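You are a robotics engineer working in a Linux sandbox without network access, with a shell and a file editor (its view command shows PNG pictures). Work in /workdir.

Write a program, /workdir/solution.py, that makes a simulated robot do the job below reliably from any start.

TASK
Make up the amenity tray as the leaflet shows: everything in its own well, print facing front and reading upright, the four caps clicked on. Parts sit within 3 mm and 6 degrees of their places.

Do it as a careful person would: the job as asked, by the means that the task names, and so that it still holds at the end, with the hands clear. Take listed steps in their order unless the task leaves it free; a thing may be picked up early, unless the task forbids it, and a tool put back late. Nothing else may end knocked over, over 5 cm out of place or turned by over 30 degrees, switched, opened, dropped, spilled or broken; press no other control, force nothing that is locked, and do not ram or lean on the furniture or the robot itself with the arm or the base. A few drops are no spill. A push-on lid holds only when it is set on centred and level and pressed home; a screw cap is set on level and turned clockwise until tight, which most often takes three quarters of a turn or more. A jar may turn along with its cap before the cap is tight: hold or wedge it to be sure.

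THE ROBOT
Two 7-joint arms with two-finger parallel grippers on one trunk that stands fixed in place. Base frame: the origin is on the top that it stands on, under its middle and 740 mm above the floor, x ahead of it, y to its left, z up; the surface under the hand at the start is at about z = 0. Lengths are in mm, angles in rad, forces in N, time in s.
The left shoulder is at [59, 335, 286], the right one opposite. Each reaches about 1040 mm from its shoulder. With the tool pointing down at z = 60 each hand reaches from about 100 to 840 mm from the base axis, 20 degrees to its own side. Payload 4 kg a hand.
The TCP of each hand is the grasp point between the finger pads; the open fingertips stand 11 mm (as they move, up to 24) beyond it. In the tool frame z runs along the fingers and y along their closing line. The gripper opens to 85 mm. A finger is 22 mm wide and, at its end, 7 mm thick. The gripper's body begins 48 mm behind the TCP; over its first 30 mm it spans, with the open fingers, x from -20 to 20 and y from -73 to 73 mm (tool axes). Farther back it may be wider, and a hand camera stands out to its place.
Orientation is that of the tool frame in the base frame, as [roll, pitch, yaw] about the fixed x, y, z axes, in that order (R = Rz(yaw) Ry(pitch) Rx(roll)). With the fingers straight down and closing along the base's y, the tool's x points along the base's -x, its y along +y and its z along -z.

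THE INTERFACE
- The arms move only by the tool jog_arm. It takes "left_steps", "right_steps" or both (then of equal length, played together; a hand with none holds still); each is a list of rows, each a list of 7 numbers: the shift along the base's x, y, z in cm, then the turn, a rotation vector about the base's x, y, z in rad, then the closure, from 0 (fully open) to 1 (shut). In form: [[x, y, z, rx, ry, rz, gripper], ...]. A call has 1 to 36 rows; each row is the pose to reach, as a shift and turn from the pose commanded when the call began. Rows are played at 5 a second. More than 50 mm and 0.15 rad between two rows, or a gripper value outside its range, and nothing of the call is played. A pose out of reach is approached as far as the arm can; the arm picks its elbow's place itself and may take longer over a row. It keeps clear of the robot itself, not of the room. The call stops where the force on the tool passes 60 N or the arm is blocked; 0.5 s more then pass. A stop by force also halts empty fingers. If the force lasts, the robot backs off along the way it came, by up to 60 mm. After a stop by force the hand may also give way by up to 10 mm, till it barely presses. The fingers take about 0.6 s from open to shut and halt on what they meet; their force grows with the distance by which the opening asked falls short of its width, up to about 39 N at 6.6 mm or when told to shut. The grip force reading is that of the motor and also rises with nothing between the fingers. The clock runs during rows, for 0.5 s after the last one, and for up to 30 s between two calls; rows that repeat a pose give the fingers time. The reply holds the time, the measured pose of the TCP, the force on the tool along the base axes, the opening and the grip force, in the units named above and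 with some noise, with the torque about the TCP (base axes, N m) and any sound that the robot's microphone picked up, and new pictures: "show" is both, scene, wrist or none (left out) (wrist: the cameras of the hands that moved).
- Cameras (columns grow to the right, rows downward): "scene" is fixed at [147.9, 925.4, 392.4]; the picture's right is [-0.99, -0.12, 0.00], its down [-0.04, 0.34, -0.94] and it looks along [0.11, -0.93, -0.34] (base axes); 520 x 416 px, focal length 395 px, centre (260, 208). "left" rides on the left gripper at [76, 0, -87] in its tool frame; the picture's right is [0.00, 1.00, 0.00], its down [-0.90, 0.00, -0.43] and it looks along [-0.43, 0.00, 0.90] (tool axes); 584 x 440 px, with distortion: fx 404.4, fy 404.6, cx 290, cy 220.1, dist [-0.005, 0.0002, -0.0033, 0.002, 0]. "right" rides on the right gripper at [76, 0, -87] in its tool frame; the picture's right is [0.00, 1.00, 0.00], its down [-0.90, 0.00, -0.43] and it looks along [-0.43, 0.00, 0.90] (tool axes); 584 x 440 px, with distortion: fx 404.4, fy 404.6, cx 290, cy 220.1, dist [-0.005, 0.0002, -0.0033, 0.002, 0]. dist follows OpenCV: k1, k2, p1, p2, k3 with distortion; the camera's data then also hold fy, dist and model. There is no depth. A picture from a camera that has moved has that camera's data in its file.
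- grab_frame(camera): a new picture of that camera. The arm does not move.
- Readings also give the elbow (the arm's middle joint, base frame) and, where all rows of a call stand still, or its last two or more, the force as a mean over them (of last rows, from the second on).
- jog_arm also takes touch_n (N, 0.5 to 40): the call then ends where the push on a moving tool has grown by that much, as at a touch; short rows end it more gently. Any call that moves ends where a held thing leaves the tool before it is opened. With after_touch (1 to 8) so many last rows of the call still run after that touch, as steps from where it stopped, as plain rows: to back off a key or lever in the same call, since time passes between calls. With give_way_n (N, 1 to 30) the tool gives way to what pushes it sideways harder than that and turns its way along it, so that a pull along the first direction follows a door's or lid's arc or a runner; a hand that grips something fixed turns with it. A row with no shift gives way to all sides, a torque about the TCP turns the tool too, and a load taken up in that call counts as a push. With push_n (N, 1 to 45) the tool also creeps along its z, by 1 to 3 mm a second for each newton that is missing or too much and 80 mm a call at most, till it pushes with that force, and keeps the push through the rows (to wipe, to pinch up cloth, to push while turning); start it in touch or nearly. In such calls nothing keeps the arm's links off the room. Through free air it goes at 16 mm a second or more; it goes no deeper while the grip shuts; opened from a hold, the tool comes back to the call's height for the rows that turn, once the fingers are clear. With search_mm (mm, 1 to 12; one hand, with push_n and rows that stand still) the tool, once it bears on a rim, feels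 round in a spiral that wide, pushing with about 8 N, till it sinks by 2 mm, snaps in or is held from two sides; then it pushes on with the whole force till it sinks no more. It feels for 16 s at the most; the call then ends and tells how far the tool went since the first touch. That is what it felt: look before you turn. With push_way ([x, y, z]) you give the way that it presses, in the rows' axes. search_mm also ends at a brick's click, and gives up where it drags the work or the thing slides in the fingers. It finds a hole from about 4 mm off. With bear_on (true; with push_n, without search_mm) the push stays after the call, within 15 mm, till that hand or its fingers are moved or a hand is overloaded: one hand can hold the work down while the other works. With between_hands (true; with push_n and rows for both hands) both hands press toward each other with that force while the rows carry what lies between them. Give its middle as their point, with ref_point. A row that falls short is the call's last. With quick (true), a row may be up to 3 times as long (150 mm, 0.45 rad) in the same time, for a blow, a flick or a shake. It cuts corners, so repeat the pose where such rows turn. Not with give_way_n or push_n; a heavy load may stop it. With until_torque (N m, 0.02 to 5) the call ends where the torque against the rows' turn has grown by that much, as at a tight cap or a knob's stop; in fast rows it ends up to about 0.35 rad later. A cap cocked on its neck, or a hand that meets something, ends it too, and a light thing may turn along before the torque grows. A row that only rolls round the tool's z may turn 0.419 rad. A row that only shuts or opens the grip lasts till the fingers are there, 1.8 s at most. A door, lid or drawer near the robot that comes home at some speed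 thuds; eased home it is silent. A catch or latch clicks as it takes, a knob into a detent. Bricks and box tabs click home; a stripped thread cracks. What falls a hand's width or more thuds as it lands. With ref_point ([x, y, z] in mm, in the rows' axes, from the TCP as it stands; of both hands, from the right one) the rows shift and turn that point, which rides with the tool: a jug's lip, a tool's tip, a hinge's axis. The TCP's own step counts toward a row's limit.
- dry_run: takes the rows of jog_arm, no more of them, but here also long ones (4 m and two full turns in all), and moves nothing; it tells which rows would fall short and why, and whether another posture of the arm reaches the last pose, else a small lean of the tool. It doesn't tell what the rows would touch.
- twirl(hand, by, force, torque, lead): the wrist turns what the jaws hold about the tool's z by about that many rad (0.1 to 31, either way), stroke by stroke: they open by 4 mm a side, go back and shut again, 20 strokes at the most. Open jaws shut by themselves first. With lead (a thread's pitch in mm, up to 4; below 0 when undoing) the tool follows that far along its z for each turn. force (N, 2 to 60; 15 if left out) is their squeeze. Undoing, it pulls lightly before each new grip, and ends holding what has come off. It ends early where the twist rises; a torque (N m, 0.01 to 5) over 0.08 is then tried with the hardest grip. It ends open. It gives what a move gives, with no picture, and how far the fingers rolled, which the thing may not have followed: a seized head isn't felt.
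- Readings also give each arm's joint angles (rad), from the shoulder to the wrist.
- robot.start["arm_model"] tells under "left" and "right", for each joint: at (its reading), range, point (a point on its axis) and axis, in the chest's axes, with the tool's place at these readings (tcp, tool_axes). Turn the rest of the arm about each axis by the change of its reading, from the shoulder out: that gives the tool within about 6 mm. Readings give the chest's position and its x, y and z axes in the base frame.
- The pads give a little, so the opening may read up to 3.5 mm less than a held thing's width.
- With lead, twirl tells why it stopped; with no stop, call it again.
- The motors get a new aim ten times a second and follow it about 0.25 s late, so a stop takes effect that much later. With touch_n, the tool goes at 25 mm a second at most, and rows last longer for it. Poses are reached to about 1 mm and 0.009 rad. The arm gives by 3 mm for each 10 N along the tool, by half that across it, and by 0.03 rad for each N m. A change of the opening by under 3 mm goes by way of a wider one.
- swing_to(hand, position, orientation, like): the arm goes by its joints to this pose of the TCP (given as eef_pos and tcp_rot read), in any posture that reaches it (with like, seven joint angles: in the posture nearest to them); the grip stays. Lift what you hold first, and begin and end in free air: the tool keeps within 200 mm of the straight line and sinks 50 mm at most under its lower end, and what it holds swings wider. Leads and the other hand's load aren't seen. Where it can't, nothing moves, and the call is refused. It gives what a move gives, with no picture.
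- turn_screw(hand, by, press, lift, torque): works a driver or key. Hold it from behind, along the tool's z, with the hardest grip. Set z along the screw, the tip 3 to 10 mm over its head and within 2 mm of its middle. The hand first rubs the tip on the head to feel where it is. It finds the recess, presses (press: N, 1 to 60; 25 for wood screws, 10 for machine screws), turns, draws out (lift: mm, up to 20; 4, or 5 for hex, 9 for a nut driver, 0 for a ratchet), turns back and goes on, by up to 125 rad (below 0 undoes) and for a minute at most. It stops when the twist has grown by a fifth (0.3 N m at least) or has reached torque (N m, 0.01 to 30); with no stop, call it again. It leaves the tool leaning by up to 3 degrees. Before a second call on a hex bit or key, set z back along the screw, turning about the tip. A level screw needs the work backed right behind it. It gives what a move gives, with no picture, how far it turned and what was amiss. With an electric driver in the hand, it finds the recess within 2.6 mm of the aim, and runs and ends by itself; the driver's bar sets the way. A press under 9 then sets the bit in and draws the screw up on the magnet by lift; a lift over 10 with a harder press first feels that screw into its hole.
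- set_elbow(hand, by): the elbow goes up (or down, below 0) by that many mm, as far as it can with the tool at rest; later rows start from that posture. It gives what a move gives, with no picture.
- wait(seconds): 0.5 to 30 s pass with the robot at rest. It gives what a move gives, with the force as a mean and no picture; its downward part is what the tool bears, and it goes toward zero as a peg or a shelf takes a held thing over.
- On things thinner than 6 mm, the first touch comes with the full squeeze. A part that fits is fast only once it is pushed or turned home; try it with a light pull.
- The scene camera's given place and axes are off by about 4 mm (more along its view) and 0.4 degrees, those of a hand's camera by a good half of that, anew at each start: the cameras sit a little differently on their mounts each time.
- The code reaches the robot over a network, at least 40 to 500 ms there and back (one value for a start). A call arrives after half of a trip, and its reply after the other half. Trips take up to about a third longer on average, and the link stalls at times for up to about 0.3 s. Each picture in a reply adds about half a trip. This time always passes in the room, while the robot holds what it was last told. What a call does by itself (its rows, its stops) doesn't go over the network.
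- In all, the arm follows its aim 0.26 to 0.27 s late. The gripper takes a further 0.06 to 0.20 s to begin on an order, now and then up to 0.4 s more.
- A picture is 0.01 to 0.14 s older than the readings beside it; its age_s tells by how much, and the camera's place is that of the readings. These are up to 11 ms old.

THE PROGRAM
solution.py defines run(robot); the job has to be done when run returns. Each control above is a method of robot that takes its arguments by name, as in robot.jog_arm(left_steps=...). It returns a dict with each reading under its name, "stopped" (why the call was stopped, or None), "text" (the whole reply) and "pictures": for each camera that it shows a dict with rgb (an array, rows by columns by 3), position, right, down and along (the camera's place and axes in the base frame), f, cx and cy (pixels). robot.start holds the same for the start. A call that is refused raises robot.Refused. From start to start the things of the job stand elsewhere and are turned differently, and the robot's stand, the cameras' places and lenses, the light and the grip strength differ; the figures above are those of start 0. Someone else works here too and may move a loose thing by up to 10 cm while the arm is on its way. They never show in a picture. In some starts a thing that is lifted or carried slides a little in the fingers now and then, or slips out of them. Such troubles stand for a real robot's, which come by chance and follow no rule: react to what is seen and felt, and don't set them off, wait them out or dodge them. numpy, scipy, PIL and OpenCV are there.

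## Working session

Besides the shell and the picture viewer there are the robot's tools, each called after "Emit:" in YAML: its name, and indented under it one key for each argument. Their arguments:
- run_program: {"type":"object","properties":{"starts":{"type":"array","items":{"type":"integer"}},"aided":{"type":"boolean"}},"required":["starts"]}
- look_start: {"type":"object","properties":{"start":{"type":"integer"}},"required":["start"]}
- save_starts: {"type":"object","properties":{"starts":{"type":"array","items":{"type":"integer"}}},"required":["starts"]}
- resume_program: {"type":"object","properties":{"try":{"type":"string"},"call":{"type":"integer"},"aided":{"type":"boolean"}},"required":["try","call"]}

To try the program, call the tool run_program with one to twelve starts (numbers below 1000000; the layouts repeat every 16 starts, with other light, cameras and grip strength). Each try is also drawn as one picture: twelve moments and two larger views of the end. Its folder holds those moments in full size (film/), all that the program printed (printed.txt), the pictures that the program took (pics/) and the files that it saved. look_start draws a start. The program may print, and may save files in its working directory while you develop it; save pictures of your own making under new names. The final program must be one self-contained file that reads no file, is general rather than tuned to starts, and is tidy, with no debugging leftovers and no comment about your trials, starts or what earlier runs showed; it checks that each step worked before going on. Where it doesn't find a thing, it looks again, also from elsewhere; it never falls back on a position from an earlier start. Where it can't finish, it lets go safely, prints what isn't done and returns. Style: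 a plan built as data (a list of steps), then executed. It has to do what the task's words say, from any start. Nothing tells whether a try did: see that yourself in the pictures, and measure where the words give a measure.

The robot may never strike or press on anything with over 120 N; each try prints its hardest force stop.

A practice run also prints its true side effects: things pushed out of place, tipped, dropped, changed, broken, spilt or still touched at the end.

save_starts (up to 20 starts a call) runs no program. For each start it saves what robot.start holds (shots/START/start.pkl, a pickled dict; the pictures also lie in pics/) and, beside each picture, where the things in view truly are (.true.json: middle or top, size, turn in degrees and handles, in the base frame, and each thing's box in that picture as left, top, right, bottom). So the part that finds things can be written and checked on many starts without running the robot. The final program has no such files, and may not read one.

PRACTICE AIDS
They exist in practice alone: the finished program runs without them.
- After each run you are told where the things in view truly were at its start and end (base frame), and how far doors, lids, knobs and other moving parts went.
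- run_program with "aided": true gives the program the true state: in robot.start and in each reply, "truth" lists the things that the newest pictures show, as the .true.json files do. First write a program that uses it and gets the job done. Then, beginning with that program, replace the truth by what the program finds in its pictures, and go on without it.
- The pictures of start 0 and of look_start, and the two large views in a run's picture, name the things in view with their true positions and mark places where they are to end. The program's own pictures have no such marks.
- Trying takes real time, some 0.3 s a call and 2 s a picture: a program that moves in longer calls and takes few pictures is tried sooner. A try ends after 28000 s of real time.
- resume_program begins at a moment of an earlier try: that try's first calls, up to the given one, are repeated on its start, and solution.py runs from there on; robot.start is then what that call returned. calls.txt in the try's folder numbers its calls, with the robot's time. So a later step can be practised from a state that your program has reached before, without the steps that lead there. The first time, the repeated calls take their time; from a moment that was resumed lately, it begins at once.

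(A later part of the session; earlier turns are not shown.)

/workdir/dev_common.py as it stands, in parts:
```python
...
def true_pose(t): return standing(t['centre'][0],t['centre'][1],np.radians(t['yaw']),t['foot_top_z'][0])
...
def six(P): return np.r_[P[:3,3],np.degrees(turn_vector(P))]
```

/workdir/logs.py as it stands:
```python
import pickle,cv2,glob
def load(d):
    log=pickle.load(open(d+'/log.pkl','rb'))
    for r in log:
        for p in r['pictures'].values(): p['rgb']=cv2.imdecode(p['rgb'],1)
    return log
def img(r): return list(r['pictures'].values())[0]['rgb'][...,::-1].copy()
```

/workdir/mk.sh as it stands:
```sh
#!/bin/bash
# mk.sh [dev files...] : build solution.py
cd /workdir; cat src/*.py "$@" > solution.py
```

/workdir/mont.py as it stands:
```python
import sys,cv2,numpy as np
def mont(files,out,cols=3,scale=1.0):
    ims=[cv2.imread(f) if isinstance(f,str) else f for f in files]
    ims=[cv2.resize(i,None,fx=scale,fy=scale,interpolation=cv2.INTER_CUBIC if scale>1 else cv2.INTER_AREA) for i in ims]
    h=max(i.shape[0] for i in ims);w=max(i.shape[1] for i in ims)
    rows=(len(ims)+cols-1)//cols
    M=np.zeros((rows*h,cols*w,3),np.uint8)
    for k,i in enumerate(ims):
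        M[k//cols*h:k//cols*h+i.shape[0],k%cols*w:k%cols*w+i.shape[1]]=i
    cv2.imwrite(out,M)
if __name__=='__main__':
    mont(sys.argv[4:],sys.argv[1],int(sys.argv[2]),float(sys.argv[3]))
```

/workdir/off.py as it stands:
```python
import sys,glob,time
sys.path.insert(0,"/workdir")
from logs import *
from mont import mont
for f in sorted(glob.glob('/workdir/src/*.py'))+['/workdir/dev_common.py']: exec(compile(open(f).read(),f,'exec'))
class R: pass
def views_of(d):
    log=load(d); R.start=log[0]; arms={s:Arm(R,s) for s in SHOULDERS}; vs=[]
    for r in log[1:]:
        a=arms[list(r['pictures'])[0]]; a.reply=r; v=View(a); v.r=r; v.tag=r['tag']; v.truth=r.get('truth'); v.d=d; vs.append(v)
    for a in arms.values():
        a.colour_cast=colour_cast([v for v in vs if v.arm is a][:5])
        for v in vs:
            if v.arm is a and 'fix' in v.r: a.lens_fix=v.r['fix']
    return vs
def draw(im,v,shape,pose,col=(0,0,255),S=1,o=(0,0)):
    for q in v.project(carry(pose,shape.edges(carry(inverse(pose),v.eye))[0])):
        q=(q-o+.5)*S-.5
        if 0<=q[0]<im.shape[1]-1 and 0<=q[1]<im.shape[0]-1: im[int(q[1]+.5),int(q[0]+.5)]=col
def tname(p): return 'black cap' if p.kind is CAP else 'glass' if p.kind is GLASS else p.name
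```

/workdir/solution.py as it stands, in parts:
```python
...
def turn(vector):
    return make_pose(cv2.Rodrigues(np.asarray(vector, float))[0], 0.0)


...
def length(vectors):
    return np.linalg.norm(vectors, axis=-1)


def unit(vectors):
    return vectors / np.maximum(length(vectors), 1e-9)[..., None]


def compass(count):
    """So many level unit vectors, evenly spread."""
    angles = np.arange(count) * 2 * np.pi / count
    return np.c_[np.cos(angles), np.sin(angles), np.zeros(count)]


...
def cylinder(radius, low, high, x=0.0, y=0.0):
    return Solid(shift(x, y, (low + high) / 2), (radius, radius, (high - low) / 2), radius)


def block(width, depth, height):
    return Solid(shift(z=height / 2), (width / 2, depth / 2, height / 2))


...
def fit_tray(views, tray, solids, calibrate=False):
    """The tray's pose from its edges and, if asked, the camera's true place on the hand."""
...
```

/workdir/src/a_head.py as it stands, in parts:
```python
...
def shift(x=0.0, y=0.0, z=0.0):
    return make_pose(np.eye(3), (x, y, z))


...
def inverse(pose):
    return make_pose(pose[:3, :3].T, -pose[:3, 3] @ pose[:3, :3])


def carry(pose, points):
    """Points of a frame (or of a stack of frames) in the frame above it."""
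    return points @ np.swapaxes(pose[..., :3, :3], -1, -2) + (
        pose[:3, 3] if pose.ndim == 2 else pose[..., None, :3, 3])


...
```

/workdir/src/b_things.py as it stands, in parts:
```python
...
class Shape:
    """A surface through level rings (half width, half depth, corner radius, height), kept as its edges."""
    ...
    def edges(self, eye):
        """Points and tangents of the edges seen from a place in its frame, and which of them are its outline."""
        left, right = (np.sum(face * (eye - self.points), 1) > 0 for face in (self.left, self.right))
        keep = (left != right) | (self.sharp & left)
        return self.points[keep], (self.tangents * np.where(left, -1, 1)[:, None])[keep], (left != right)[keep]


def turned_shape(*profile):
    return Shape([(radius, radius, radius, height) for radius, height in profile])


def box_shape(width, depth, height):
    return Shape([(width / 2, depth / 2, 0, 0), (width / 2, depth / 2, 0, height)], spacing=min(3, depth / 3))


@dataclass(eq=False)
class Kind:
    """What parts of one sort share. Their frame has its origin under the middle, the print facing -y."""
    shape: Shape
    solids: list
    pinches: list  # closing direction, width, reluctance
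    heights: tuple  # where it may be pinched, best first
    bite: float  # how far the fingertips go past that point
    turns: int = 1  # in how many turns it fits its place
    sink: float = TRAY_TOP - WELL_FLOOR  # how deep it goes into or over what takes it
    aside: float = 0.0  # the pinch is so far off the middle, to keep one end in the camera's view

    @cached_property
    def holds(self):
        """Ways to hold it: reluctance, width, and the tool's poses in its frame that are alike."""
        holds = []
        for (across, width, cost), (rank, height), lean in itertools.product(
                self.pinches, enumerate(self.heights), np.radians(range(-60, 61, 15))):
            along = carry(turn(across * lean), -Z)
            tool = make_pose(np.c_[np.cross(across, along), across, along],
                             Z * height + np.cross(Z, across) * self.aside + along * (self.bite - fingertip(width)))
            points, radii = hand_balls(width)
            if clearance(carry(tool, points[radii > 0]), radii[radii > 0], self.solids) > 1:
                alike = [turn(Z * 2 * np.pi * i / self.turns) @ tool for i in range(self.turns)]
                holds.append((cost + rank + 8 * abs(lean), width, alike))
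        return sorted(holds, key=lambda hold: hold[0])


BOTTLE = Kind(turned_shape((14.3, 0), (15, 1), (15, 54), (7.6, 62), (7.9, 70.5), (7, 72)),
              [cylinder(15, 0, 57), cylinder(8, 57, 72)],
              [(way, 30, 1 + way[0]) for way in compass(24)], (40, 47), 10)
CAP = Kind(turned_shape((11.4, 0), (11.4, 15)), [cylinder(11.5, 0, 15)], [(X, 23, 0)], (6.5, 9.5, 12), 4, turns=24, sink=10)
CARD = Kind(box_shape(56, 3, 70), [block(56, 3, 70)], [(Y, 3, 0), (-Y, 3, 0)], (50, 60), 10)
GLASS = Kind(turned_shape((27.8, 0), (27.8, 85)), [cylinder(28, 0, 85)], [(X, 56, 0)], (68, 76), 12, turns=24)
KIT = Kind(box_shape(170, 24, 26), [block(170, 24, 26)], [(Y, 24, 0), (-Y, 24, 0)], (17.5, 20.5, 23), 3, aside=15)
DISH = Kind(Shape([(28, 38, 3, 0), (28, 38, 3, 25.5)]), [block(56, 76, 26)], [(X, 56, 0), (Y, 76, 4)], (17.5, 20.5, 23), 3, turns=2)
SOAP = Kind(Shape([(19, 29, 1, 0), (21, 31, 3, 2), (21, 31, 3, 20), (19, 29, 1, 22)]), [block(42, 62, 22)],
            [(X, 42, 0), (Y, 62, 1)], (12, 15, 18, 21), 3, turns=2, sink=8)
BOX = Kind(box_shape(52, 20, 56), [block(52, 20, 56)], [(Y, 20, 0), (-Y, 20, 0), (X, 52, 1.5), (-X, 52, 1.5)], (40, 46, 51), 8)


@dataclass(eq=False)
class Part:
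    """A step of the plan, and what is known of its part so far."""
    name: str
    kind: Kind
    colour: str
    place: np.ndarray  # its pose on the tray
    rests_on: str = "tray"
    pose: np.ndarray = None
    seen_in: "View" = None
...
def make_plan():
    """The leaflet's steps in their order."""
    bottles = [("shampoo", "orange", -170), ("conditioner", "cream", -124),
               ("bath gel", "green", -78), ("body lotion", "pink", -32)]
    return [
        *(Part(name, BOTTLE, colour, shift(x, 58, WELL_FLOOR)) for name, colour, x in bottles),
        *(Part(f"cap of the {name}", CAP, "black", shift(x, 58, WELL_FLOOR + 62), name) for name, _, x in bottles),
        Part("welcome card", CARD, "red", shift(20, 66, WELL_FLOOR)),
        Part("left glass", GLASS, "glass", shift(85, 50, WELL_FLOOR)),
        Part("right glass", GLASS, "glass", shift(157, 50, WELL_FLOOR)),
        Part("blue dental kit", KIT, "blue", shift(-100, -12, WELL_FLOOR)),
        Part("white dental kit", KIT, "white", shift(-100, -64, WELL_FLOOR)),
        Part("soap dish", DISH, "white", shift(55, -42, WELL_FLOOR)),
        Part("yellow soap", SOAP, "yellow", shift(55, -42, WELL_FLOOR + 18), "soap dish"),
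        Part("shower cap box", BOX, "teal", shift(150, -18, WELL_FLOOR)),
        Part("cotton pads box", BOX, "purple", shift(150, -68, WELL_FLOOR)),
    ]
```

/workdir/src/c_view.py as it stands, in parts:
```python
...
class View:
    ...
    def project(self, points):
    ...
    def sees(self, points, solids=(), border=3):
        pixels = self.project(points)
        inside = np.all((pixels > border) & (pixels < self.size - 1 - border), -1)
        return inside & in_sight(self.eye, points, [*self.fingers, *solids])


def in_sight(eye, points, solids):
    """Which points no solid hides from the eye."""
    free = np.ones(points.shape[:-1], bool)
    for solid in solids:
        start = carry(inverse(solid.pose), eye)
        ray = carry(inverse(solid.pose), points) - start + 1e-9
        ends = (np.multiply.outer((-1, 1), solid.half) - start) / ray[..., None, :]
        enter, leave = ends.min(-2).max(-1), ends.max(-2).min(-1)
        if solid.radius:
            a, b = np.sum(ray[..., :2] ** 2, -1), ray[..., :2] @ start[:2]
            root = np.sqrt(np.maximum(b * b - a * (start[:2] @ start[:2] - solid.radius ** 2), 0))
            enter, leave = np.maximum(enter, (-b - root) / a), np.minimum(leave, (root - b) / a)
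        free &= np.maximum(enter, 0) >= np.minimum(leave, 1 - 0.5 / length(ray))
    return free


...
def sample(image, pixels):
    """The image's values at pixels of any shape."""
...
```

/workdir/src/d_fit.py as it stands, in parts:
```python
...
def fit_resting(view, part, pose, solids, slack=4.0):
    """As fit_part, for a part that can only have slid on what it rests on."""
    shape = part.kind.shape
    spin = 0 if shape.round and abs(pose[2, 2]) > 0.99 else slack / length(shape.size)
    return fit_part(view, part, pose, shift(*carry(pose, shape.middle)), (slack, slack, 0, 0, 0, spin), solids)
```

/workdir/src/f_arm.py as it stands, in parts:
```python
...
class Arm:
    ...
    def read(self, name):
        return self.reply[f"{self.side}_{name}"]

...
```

View /workdir/v/m.png

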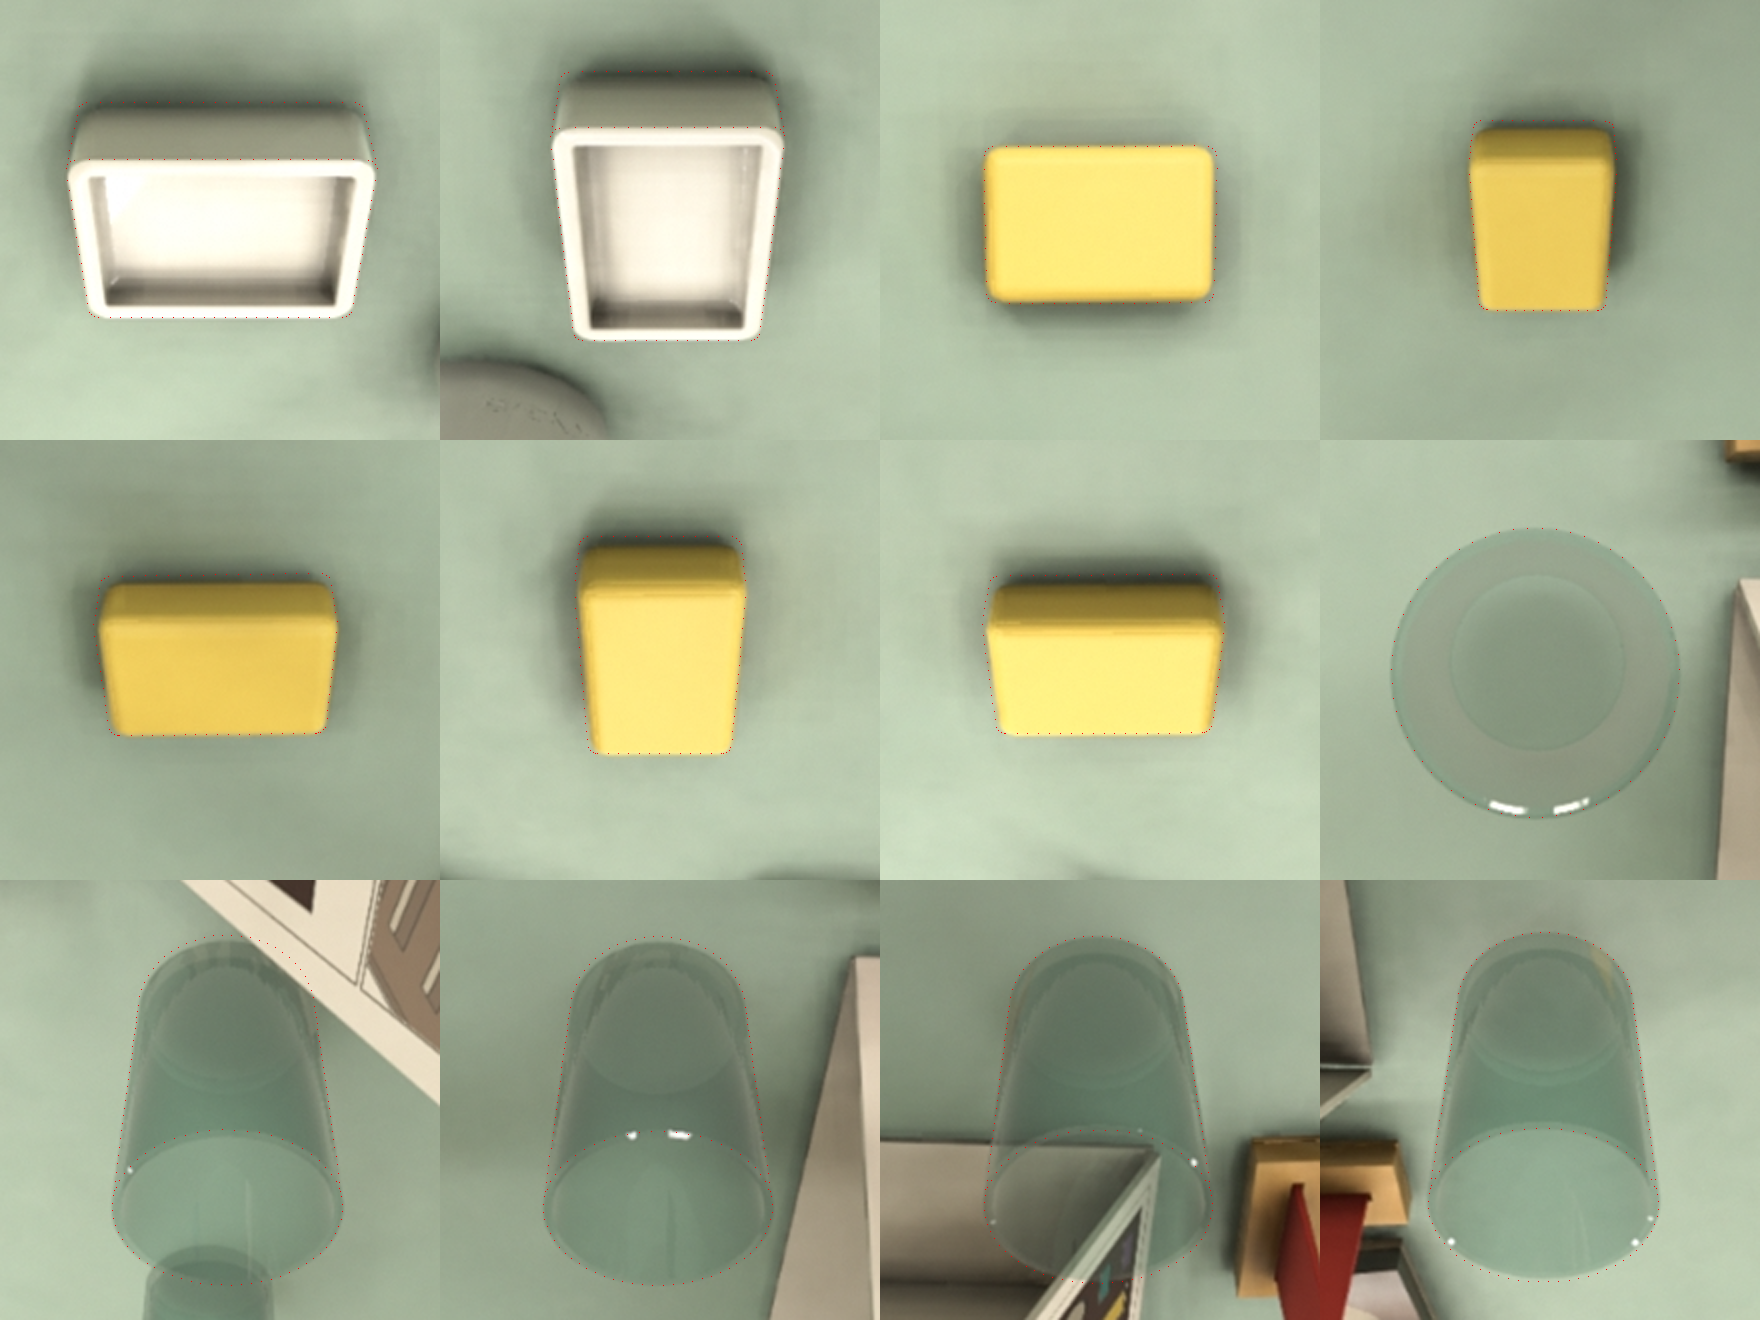

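View /workdir/v/m2.png

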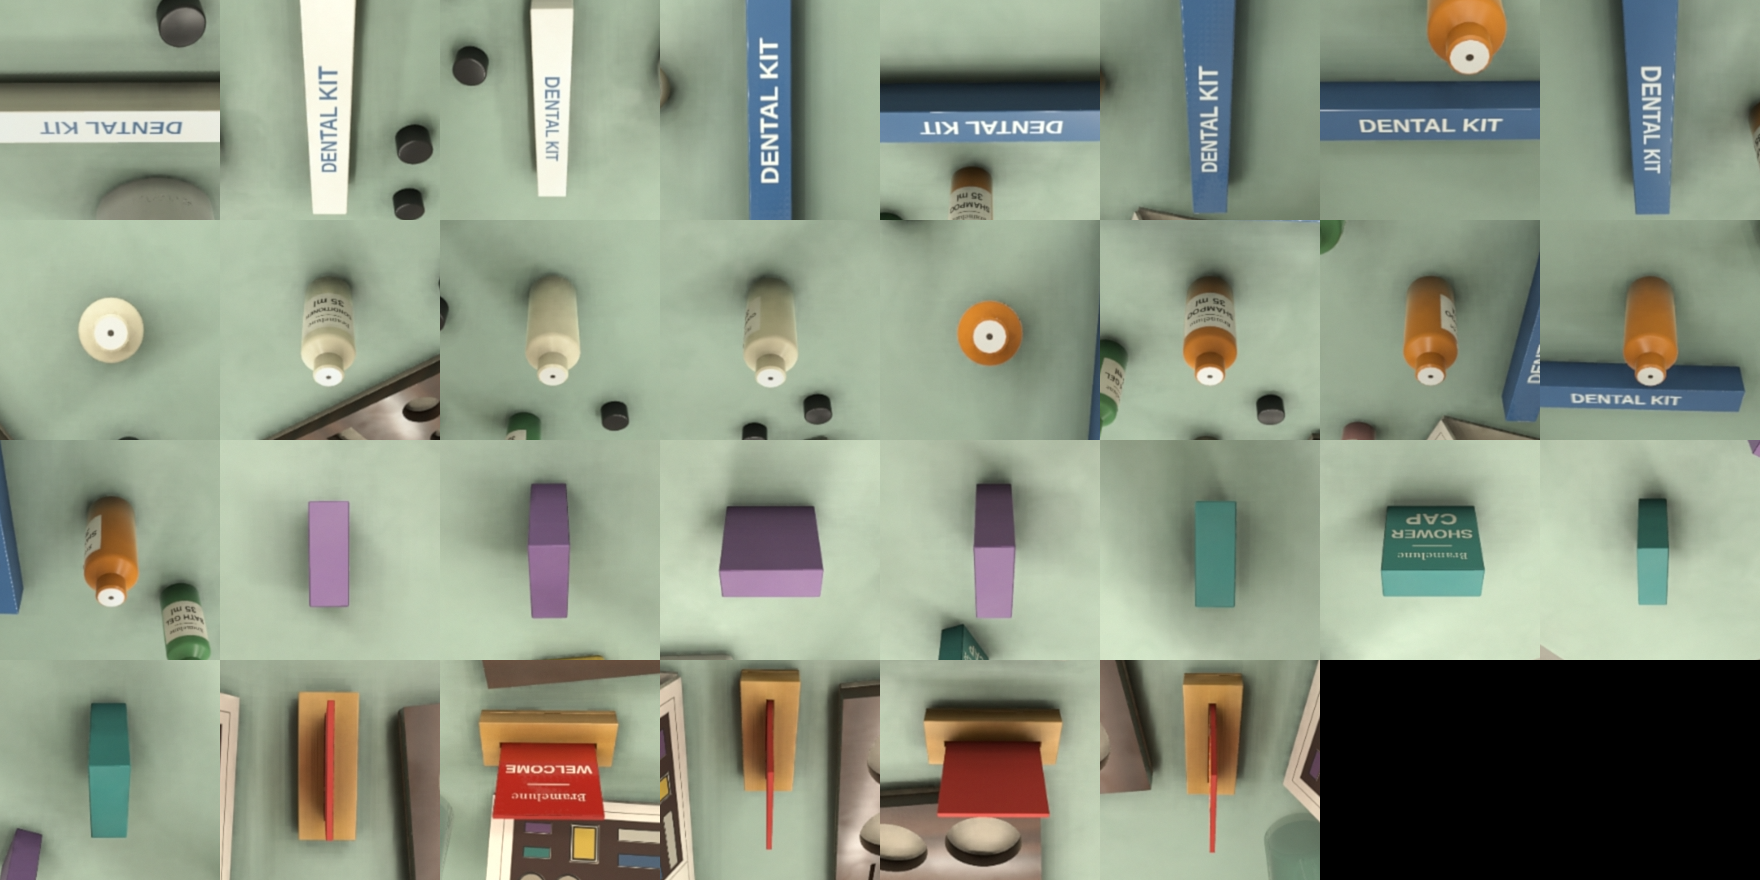

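```bash
cd /workdir && cat > /tmp/b.py <<'E'
exec(open('off.py').read())
vs=views_of('runs/008_start0'); P=make_plan()
def tp(v): return true_pose([t for t in vs[0].arm.robot.start['truth'] if v.tag in t['name']][0])
def part(v): return [p for p in P if v.tag in p.name][0]
def rect(v,pose,o,a,b,W,H,S=6):
    u,w=np.meshgrid(np.arange(-W*S,W*S)/S,np.arange(H*S,-H*S,-1)/S)
    pts=np.array(o)+u[...,None]*a+w[...,None]*b
    im=sample(v.rgb,v.project(carry(pose,pts)))[...,::-1].astype(np.uint8).copy()
    for x in range(-W//5*5+5,W,5):
        for y in range(-H//5*5+5,H,5): cv2.circle(im,((x+W)*S,(H-y)*S),1 if x and y else 2,(255,0,0),-1)
    return ims.append(im)
ims=[]
for i in (25,26):
    v=vs[i]; pose=tp(v)@shift(1.6,1.0); rect(v,pose,(0,0,26),Y,-X,48,36)
v=vs[25]; rect(v,tp(v)@shift(1.6,1.0),(np.sign(-carry(inverse(tp(v)),v.eye)[0])*23,0,15),Y,Z,48,36)
for i,o,a,b in ((7,(0,0,26),X,Y),(37,(0,-10,30),X,Z),(46,(0,-1.5,35),X,Z)):
    v=vs[i]; rect(v,fit_resting(v,part(v),tp(v),[],2)[0],o,a,b,48,36)
mont(ims,'v/m.png',3)
def rbox(w,d,h,r):
    rings=[(w/2-r+r*np.sin(a),d/2-r+r*np.sin(a),r*np.sin(a),r-r*np.cos(a)) for a in np.radians([20,45,70,90])]
    return Shape(rings+[(a,b,c,h-z) for a,b,c,z in rings[::-1]])
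def test(idx,sh,label):
    p=part(vs[idx[0]]); p.kind.shape=sh
    f=[fit_resting(vs[i],p,tp(vs[i]),[],2) for i in idx]
    e=np.array([six(inverse(tp(vs[idx[0]]))@x[0])[:2] for x in f])
    print(label,e.mean(0),e.std(0),np.array([x[1] for x in f]))
for r in (3,4,5,6,7): test(range(27,32),rbox(42,62,22,r),r)
for r0 in (25,26,27,27.5):
    for r1 in (27.3,27.6,28): test(range(40,45),turned_shape((r0,0),(r1,85)),(r0,r1))
for r in (4,5,6):
  for h in (25.5,26):
    test((25,26),Shape([(28,38,r,0),(28,38,r,h)]),(r,h))
E
python3 /tmp/b.py
```

```text
3 [-0.33  1.17] [1.14 1.34] [0.67 0.86 0.8  0.67 0.73]
4 [-0.15  1.03] [0.48 0.45] [0.74 0.73 0.66 0.7  0.66]
5 [-0.14  0.99] [0.16 0.13] [1. 1. 1. 1. 1.]
6 [-0.14  0.97] [0.17 0.15] [1.   0.99 0.99 0.99 0.95]
7 [-0.16  0.97] [0.36 0.43] [0.91 0.85 0.64 0.72 0.6 ]
(25, 27.3) [-0.87  0.42] [1.04 0.8 ] [0.83 0.72 0.64 0.72 0.67]
(25, 27.6) [-0.86  0.83] [0.87 0.77] [0.77 0.68 0.62 0.74 0.65]
(25, 28) [-1.3   1.08] [0.62 0.55] [1.   0.65 0.66 0.71 0.68]
(26, 27.3) [-1.31  0.86] [0.84 0.63] [0.83 0.85 0.76 0.82 0.88]
(26, 27.6) [-1.11  0.99] [0.63 0.32] [0.77 0.74 0.73 0.8  0.62]
(26, 28) [-1.47  0.93] [0.41 0.28] [1.   0.62 0.79 0.76 0.73]
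(27, 27.3) [-1.13  0.96] [0.44 0.66] [0.83 0.81 0.81 0.78 0.74]
(27, 27.6) [-1.53  0.74] [0.33 0.41] [0.77 0.77 0.74 0.79 0.88]
(27, 28) [-1.54  0.87] [0.29 0.21] [1.   0.79 0.9  0.96 0.9 ]
(27.5, 27.3) [-1.24  0.97] [0.58 0.77] [0.83 0.7  0.91 0.88 0.76]
(27.5, 27.6) [-1.24  0.63] [0.28 0.49] [0.77 0.75 0.79 0.93 0.94]
(27.5, 28) [-1.54  0.85] [0.25 0.17] [1.   0.76 0.81 0.79 0.83]
(4, 25.5) [1.76 1.12] [0.3  0.52] [0.86 0.83]
(4, 26) [1.89 1.27] [0.47 0.67] [0.75 0.77]
(5, 25.5) [1.75 1.12] [0.28 0.51] [0.96 0.92]
(5, 26) [1.9  1.29] [0.45 0.64] [0.94 0.9 ]
(6, 25.5) [1.77 1.13] [0.29 0.54] [0.97 0.96]
(6, 26) [1.92 1.28] [0.44 0.67] [0.98 0.97]
```

View /workdir/v/m.png

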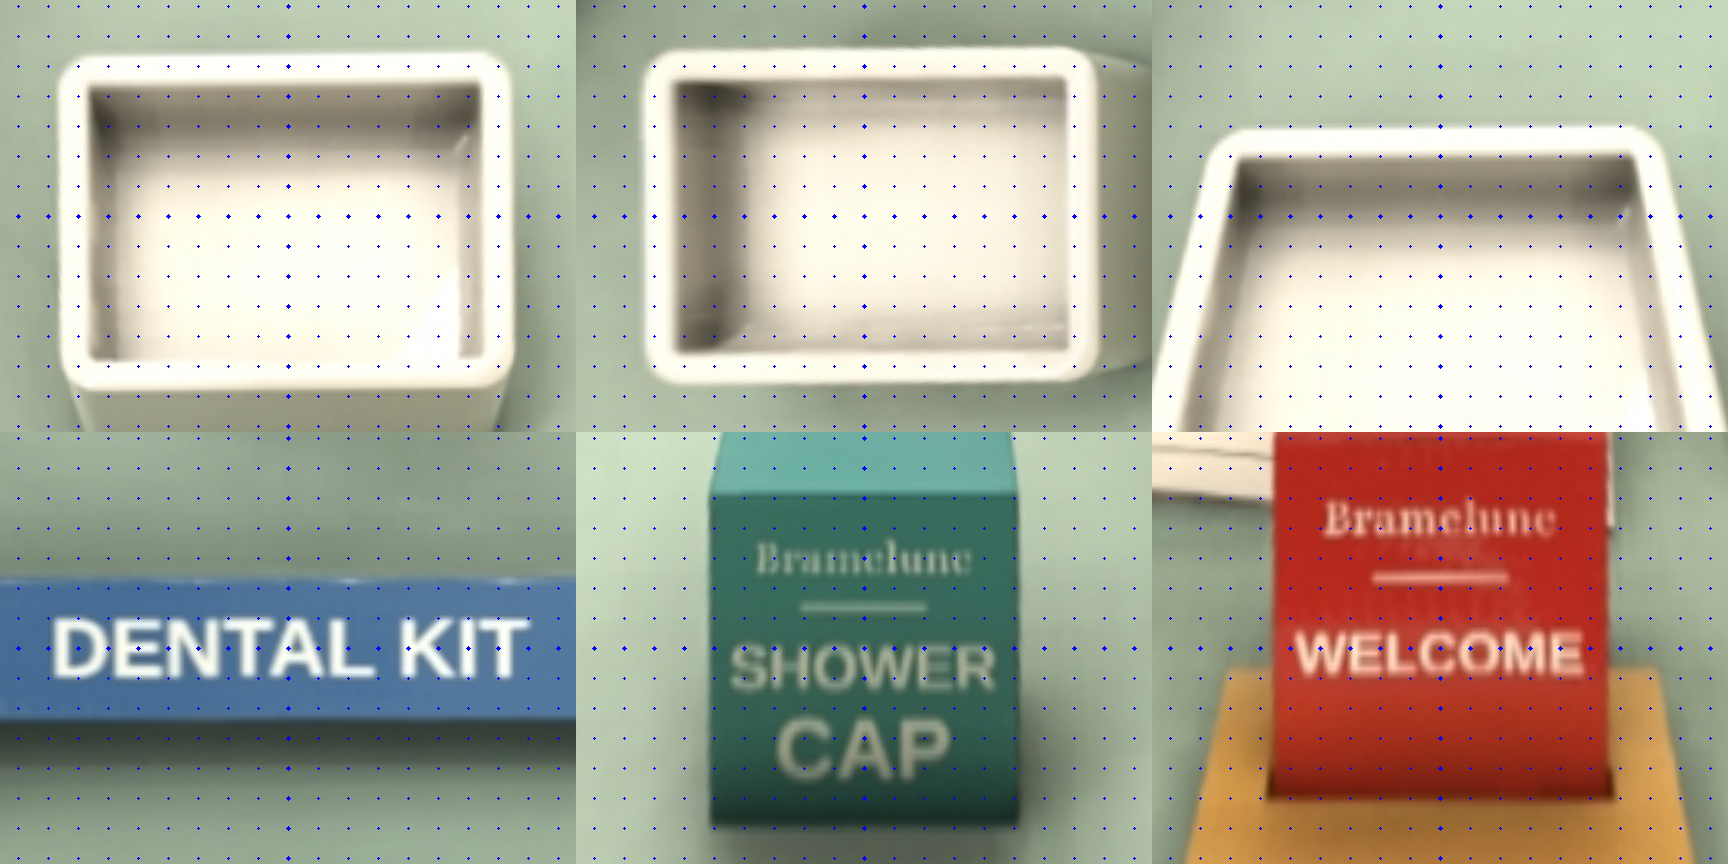

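```bash
cd /workdir
python3 - <<'E'
import re
s=open('src/b_things.py').read()
s=s.replace('''@dataclass(eq=False)
class Kind:''','''def pebble_shape(width, depth, height, radius):
    bulges = [(radius * np.sin(a), radius * (1 - np.cos(a))) for a in np.radians([20, 45, 70, 90])]
    rings = [(width / 2 - radius + out, depth / 2 - radius + out, out, z) for out, z in bulges]
    return Shape(rings + [(*ring, height - z) for *ring, z in rings[::-1]])


class Lettering:
    """Lines of print (text, half width, bottom, top) as a grid of spots on a face, flat or bent round a bottle."""
    GRAIN = 0.5

    def __init__(self, face, lines, radius=1e6):
        _, halves, bottoms, tops = zip(*lines)
        across, up = np.meshgrid(np.arange(-max(halves) - 1, max(halves) + 1.1, self.GRAIN),
                                 np.arange(min(bottoms) - 2.5, max(tops) + 2.1, self.GRAIN))
        ink = np.zeros(across.shape)
        for text, half, bottom, top in lines:
            sheet = cv2.putText(np.zeros((200, 1000), np.uint8), text, (50, 130), cv2.FONT_HERSHEY_SIMPLEX, 3, 1, 12)
            left, upper, wide, high = cv2.boundingRect(sheet)
            ink += ndimage.map_coordinates(ndimage.gaussian_filter(sheet.astype(float), 3), (
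                upper + (top - up) / (top - bottom) * high, left + (across + half) / (2 * half) * wide), order=1)
        self.ink = self.detail(ndimage.gaussian_filter(ink, 1))
        normals = np.dstack([np.sin(across / radius), 0 * up, np.cos(across / radius)])
        self.spots = carry(face, (normals - Z) * radius + up[..., None] * Y)
        self.normals = normals @ face[:3, :3].T
        self.face = face @ shift(y=up.mean())

    @staticmethod
    def detail(grid):
        """What is left of the grid's values without grain and shading."""
        grid = ndimage.gaussian_filter(grid, 1)
        return grid - ndimage.gaussian_filter1d(grid, 6, axis=0)


def front_face(depth):
    return shift(y=-depth / 2) @ turn(X * np.pi / 2)


@dataclass(eq=False)
class Kind:''')
s=s.replace('''    turns: int = 1 ''','''    lettering: Lettering = None
    turns: int = 1 ''')
a=s.index('BOTTLE = Kind'); b=s.index('@dataclass(eq=False)\nclass Part')
s=s[:a]+'''BOTTLE = Kind(turned_shape((14.3, 0), (15, 1), (15, 54), (7.6, 62), (7.9, 70.5), (7, 72)),
              [cylinder(15, 0, 57), cylinder(8, 57, 72)], [(way, 30, 1 + way[0]) for way in compass(24)], (40, 47), 10,
              Lettering(front_face(30), [("Bramelune", 12.8, 41, 45), ("-", 7.5, 38.4, 39), ("############", 16, 31, 35.5),
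                                         ("35 ml", 9.3, 23, 28.5)], radius=15))
CAP = Kind(turned_shape((11.4, 0), (11.4, 15)), [cylinder(11.5, 0, 15)], [(X, 23, 0)], (6.5, 9.5, 12), 4,
           turns=24, sink=10)
CARD = Kind(box_shape(56, 3, 70), [block(56, 3, 70)], [(Y, 3, 0), (-Y, 3, 0)], (50, 60), 10,
            Lettering(front_face(3), [("Bramelune", 19.5, 53.5, 59.5), ("-", 11, 46.3, 47.3), ("WELCOME", 24, 30.5, 37.5)]))
GLASS = Kind(turned_shape((27, 0), (28, 85)), [cylinder(28, 0, 85)], [(X, 56, 0)], (68, 76), 12, turns=24)
KIT = Kind(box_shape(170, 24, 26), [block(170, 24, 26)], [(Y, 24, 0), (-Y, 24, 0)], (17.5, 20.5, 23), 3,
           Lettering(shift(z=26), [("DENTAL KIT", 40, -5, 5)]), aside=15)
DISH = Kind(Shape([(28, 38, 6, 0), (28, 38, 6, 25.7)]), [block(56, 76, 26)], [(X, 56, 0), (Y, 76, 4)],
            (17.5, 20.5, 23), 3, turns=2)
SOAP = Kind(pebble_shape(42, 62, 22, 5.4), [block(42, 62, 22)], [(X, 42, 0), (Y, 62, 1)], (14.5, 17, 20), 3,
            turns=2, sink=10)
BOX = Kind(box_shape(52, 20, 56), [block(52, 20, 56)], [(Y, 20, 0), (-Y, 20, 0), (X, 52, 1.5), (-X, 52, 1.5)],
           (40, 46, 51), 8,
           Lettering(front_face(20), [("Bramelune", 18, 42.5, 48), ("-", 10.5, 36.3, 37.3), ("######", 22, 23, 30.5),
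                                      ("####", 16, 8, 18)]))


'''+s[b:]
s=s.replace('WELL_FLOOR + 18), "soap dish"','WELL_FLOOR + 16), "soap dish"')
open('src/b_things.py','w').write(s)

s=open('src/c_view.py').read()
s=s.replace('''    for solid in solids:
        start =''','''    middle = points.reshape(-1, 3).mean(0)
    sight, extent = middle - eye, length(points - middle).max()
    for solid in solids:
        offset = solid.pose[:3, 3] - eye
        if length(offset - sight * np.clip(offset @ sight / (sight @ sight), 0, 1)) > extent + np.linalg.norm(solid.half):
            continue
        start =''')
open('src/c_view.py','w').write(s)
open('src/e_print.py','w').write('''# ------------------------------------------------------------------ reading print

def print_match(view, part, pose, solids):
    """How well the picture shows the part's print where this pose has it; None if that place can't be seen."""
    lettering = part.kind.lettering
    spots = carry(pose, lettering.spots)
    seen = np.sum((lettering.normals @ pose[:3, :3].T) * unit(view.eye - spots), -1) > 0.22
    if seen.mean() > 0.55:
        seen &= view.sees(spots, solids)
    if seen.mean() <= 0.55:
        return None
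    found = lettering.detail(np.log(sample(view.rgb, view.project(spots)).mean(-1) + 10))[seen]
    ink = lettering.ink[seen] * (-1 if part.kind is BOTTLE or part.colour == "white" else 1)
    return found @ ink / np.sqrt((found @ found + 0.015 ** 2 * len(ink)) * (ink @ ink))


''')
E
cat > /tmp/c.py <<'E'
exec(open('off.py').read())
P=make_plan(); ims=[]
for d in sorted(glob.glob('runs/00[678]*')):
    vs=views_of(d)
    if '008' not in d:
      for a in {v.arm for v in vs}: fit_tray([v for v in vs if v.arm is a and v.tag in('calib','')],true_pose(vs[0].arm.robot.start['truth'][0]),[],True)
    for i,v in enumerate(vs):
        for p in P:
            if not p.kind.lettering: continue
            for t in v.truth:
                if p.name in t['name'] and t['foot_top_z'][0]<7:
                    T=true_pose(t)
                    if not v.sees(carry(T,p.kind.shape.vertices)).all(): continue
                    pose,q=fit_resting(v,p,T,[],2); e=carry(inverse(pose),v.eye)-Z*35
                    if q<.5: continue
                    if p.kind is BOTTLE:
                        A=np.arange(-180,180,.5 ); A=A[(abs(A)<12)|(A%4==0)]; m=np.array([print_match(v,p,pose@turn(Z*np.radians(a)),[]) or -1 for a in A])
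                        if m.max()>-1: print(d[5:],i,p.name,'dist %d slant %d az %d'%(length(e),np.degrees(np.arccos(unit(e)[2])),np.degrees(np.arctan2(e[0],-e[1]))),'best',A[m.argmax()],'%.2f'%m.max())
                    else:
                        m=[print_match(v,p,pose@turn(Z*a),[]) for a in (0,np.pi)]
                        ims.append((p.name,length(e),m))
for n in {x[0] for x in ims}:
    for k in (0,1): print(n,k,np.sort([x[2][k] for x in ims if x[0]==n and x[2][k] is not None]))
E
python3 /tmp/c.py
```

```text
006_start2 0 bath gel dist 405 slant 45 az 72 best 10.0 0.51
006_start2 7 conditioner dist 351 slant 30 az 56 best 4.5 0.73
006_start2 7 body lotion dist 394 slant 39 az 0 best -1.5 0.53
006_start2 8 shampoo dist 197 slant 22 az 0 best -2.0 0.66
006_start2 11 shampoo dist 198 slant 22 az 0 best -2.5 0.82
006_start2 12 conditioner dist 194 slant 22 az -76 best -48.0 0.25
006_start2 15 conditioner dist 194 slant 22 az -73 best -84.0 0.19
006_start2 16 bath gel dist 196 slant 22 az 75 best 84.0 0.24
006_start2 19 shampoo dist 248 slant 43 az 83 best 28.0 0.26
006_start2 19 conditioner dist 220 slant 34 az 81 best 32.0 0.43
006_start2 19 bath gel dist 197 slant 23 az 75 best 40.0 0.32
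006_start2 20 body lotion dist 197 slant 23 az 60 best 40.0 0.41
006_start2 23 conditioner dist 243 slant 42 az 75 best 32.0 0.47
006_start2 23 bath gel dist 216 slant 33 az 69 best 20.0 0.48
006_start2 23 body lotion dist 197 slant 23 az 58 best 24.0 0.46
006_start2 27 conditioner dist 244 slant 29 az -90 best -44.0 0.17
006_start2 27 bath gel dist 270 slant 38 az -90 best -60.0 0.18
006_start2 27 body lotion dist 300 slant 45 az -90 best -32.0 -0.00
006_start2 31 shampoo dist 252 slant 43 az 88 best 148.0 -0.01
006_start2 31 bath gel dist 199 slant 23 az 90 best 56.0 0.09
006_start2 35 body lotion dist 187 slant 40 az 91 best 36.0 0.41
007_start0 0 shampoo dist 530 slant 25 az -148 best -112.0 -0.00
007_start0 0 bath gel dist 536 slant 26 az -44 best 1.5 0.30
007_start0 1 shampoo dist 509 slant 19 az 104 best 136.0 -0.04
007_start0 7 body lotion dist 449 slant 48 az 46 best -3.0 0.56
007_start0 8 body lotion dist 564 slant 33 az 75 best 40.0 0.22
007_start10 0 shampoo dist 511 slant 21 az 173 best -148.0 -0.01
007_start10 3 conditioner dist 483 slant 25 az 95 best 52.0 0.09
007_start10 3 bath gel dist 470 slant 21 az 150 best 176.0 -0.03
007_start10 3 body lotion dist 483 slant 24 az -96 best -52.0 0.08
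007_start10 10 conditioner dist 496 slant 27 az -5 best -0.5 0.60
007_start10 10 bath gel dist 473 slant 20 az -52 best -88.0 0.07
007_start10 10 body lotion dist 600 slant 42 az -151 best 148.0 -0.01
007_start12 2 conditioner dist 509 slant 23 az -120 best -160.0 0.04
007_start15 0 bath gel dist 513 slant 22 az 137 best 96.0 -0.00
007_start15 2 body lotion dist 507 slant 22 az -138 best -96.0 -0.02
007_start15 3 body lotion dist 490 slant 25 az 66 best 40.0 0.16
007_start15 8 shampoo dist 519 slant 24 az 59 best 96.0 0.06
007_start7 0 conditioner dist 540 slant 28 az 105 best 56.0 0.12
007_start7 0 bath gel dist 518 slant 23 az -96 best -108.0 0.02
007_start7 2 body lotion dist 507 slant 21 az 135 best 108.0 -0.01
007_start7 3 body lotion dist 498 slant 27 az -10 best 0.0 0.49
007_start7 7 bath gel dist 382 slant 39 az -18 best -1.5 0.69
007_start7 12 bath gel dist 348 slant 29 az 35 best -3.5 0.55
007_start7 15 bath gel dist 382 slant 39 az -21 best -0.5 0.72
008_start0 3 body lotion dist 447 slant 48 az 46 best -4.0 0.48
008_start0 8 shampoo dist 277 slant 55 az -6 best -1.5 0.66
008_start0 9 shampoo dist 223 slant 45 az 59 best -1.0 0.56
008_start0 10 shampoo dist 175 slant 27 az -173 best 148.0 0.00
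008_start0 13 conditioner dist 235 slant 40 az 0 best -2.0 0.55
008_start0 14 conditioner dist 235 slant 40 az -179 best 160.0 0.02
008_start0 14 bath gel dist 341 slant 58 az -61 best 1.5 0.57
008_start0 15 conditioner dist 235 slant 40 az -89 best -40.0 0.28
008_start0 17 shampoo dist 235 slant 40 az 0 best -1.0 0.55
008_start0 17 conditioner dist 370 slant 61 az -41 best 1.5 0.48
008_start0 18 shampoo dist 236 slant 40 az 90 best 36.0 0.32
008_start0 18 body lotion dist 359 slant 60 az -70 best -4.5 0.47
008_start0 19 shampoo dist 236 slant 40 az -179 best -140.0 0.01
008_start0 19 bath gel dist 219 slant 35 az -61 best -8.0 0.61
008_start0 20 shampoo dist 233 slant 40 az -90 best -36.0 0.33
008_start0 20 bath gel dist 293 slant 52 az 4 best -2.5 0.66
cotton pads box 0 [0.55]
cotton pads box 1 [0.16]
welcome card 0 [-0.01  0.15  0.24  0.47  0.7   0.76  0.77  0.79  0.82  0.83  0.9 ]
welcome card 1 [-0.]
shower cap box 0 [0.3  0.63 0.63 0.64]
shower cap box 1 []
blue dental kit 0 [0.51 0.68 0.72 0.72 0.73 0.73 0.75 0.75 0.76 0.77 0.78 0.79 0.8  0.8 ]
blue dental kit 1 [0.46 0.46 0.46 0.47 0.47 0.47 0.49 0.49 0.5  0.5  0.5  0.52 0.52 0.55]
white dental kit 0 [0.48 0.66 0.67 0.72 0.73 0.75 0.76 0.76 0.77 0.77 0.78 0.78]
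white dental kit 1 [0.3  0.38 0.42 0.43 0.43 0.43 0.43 0.45 0.47 0.48 0.49 0.49]
```

```bash
cd /workdir && cat > /tmp/b2.py <<'E'
exec(open('off.py').read())
vs=views_of('runs/008_start0'); P=make_plan()
def tp(v): return true_pose([t for t in vs[0].arm.robot.start['truth'] if v.tag in t['name']][0])
def part(v): return [p for p in P if v.tag in p.name][0]
ims=[]
for i in (12,13,16,17,19,8):
    v=vs[i]
    if i==8: v.tag='shampoo'
    p=part(v); pose,q=fit_resting(v,p,tp(v),[],2); R=64;S=4
    o=v.project(carry(pose,Z*36)).astype(int)-R
    im=cv2.resize(img(v.r)[max(o[1],0):o[1]+2*R,o[0]:o[0]+2*R],None,fx=S,fy=S,interpolation=cv2.INTER_CUBIC)
    pts,_,ol=p.kind.shape.edges(carry(inverse(pose),v.eye))
    for q,k in zip(v.project(carry(pose,pts)),ol): cv2.circle(im,tuple(np.round((q-o+.5)*S-.5).astype(int)),1,(255,0,0) if k else (0,0,255),-1)
    ims.append(im)
mont(ims,'v/m.png',3)
E
python3 /tmp/b2.py
```

```text
(no output)
```

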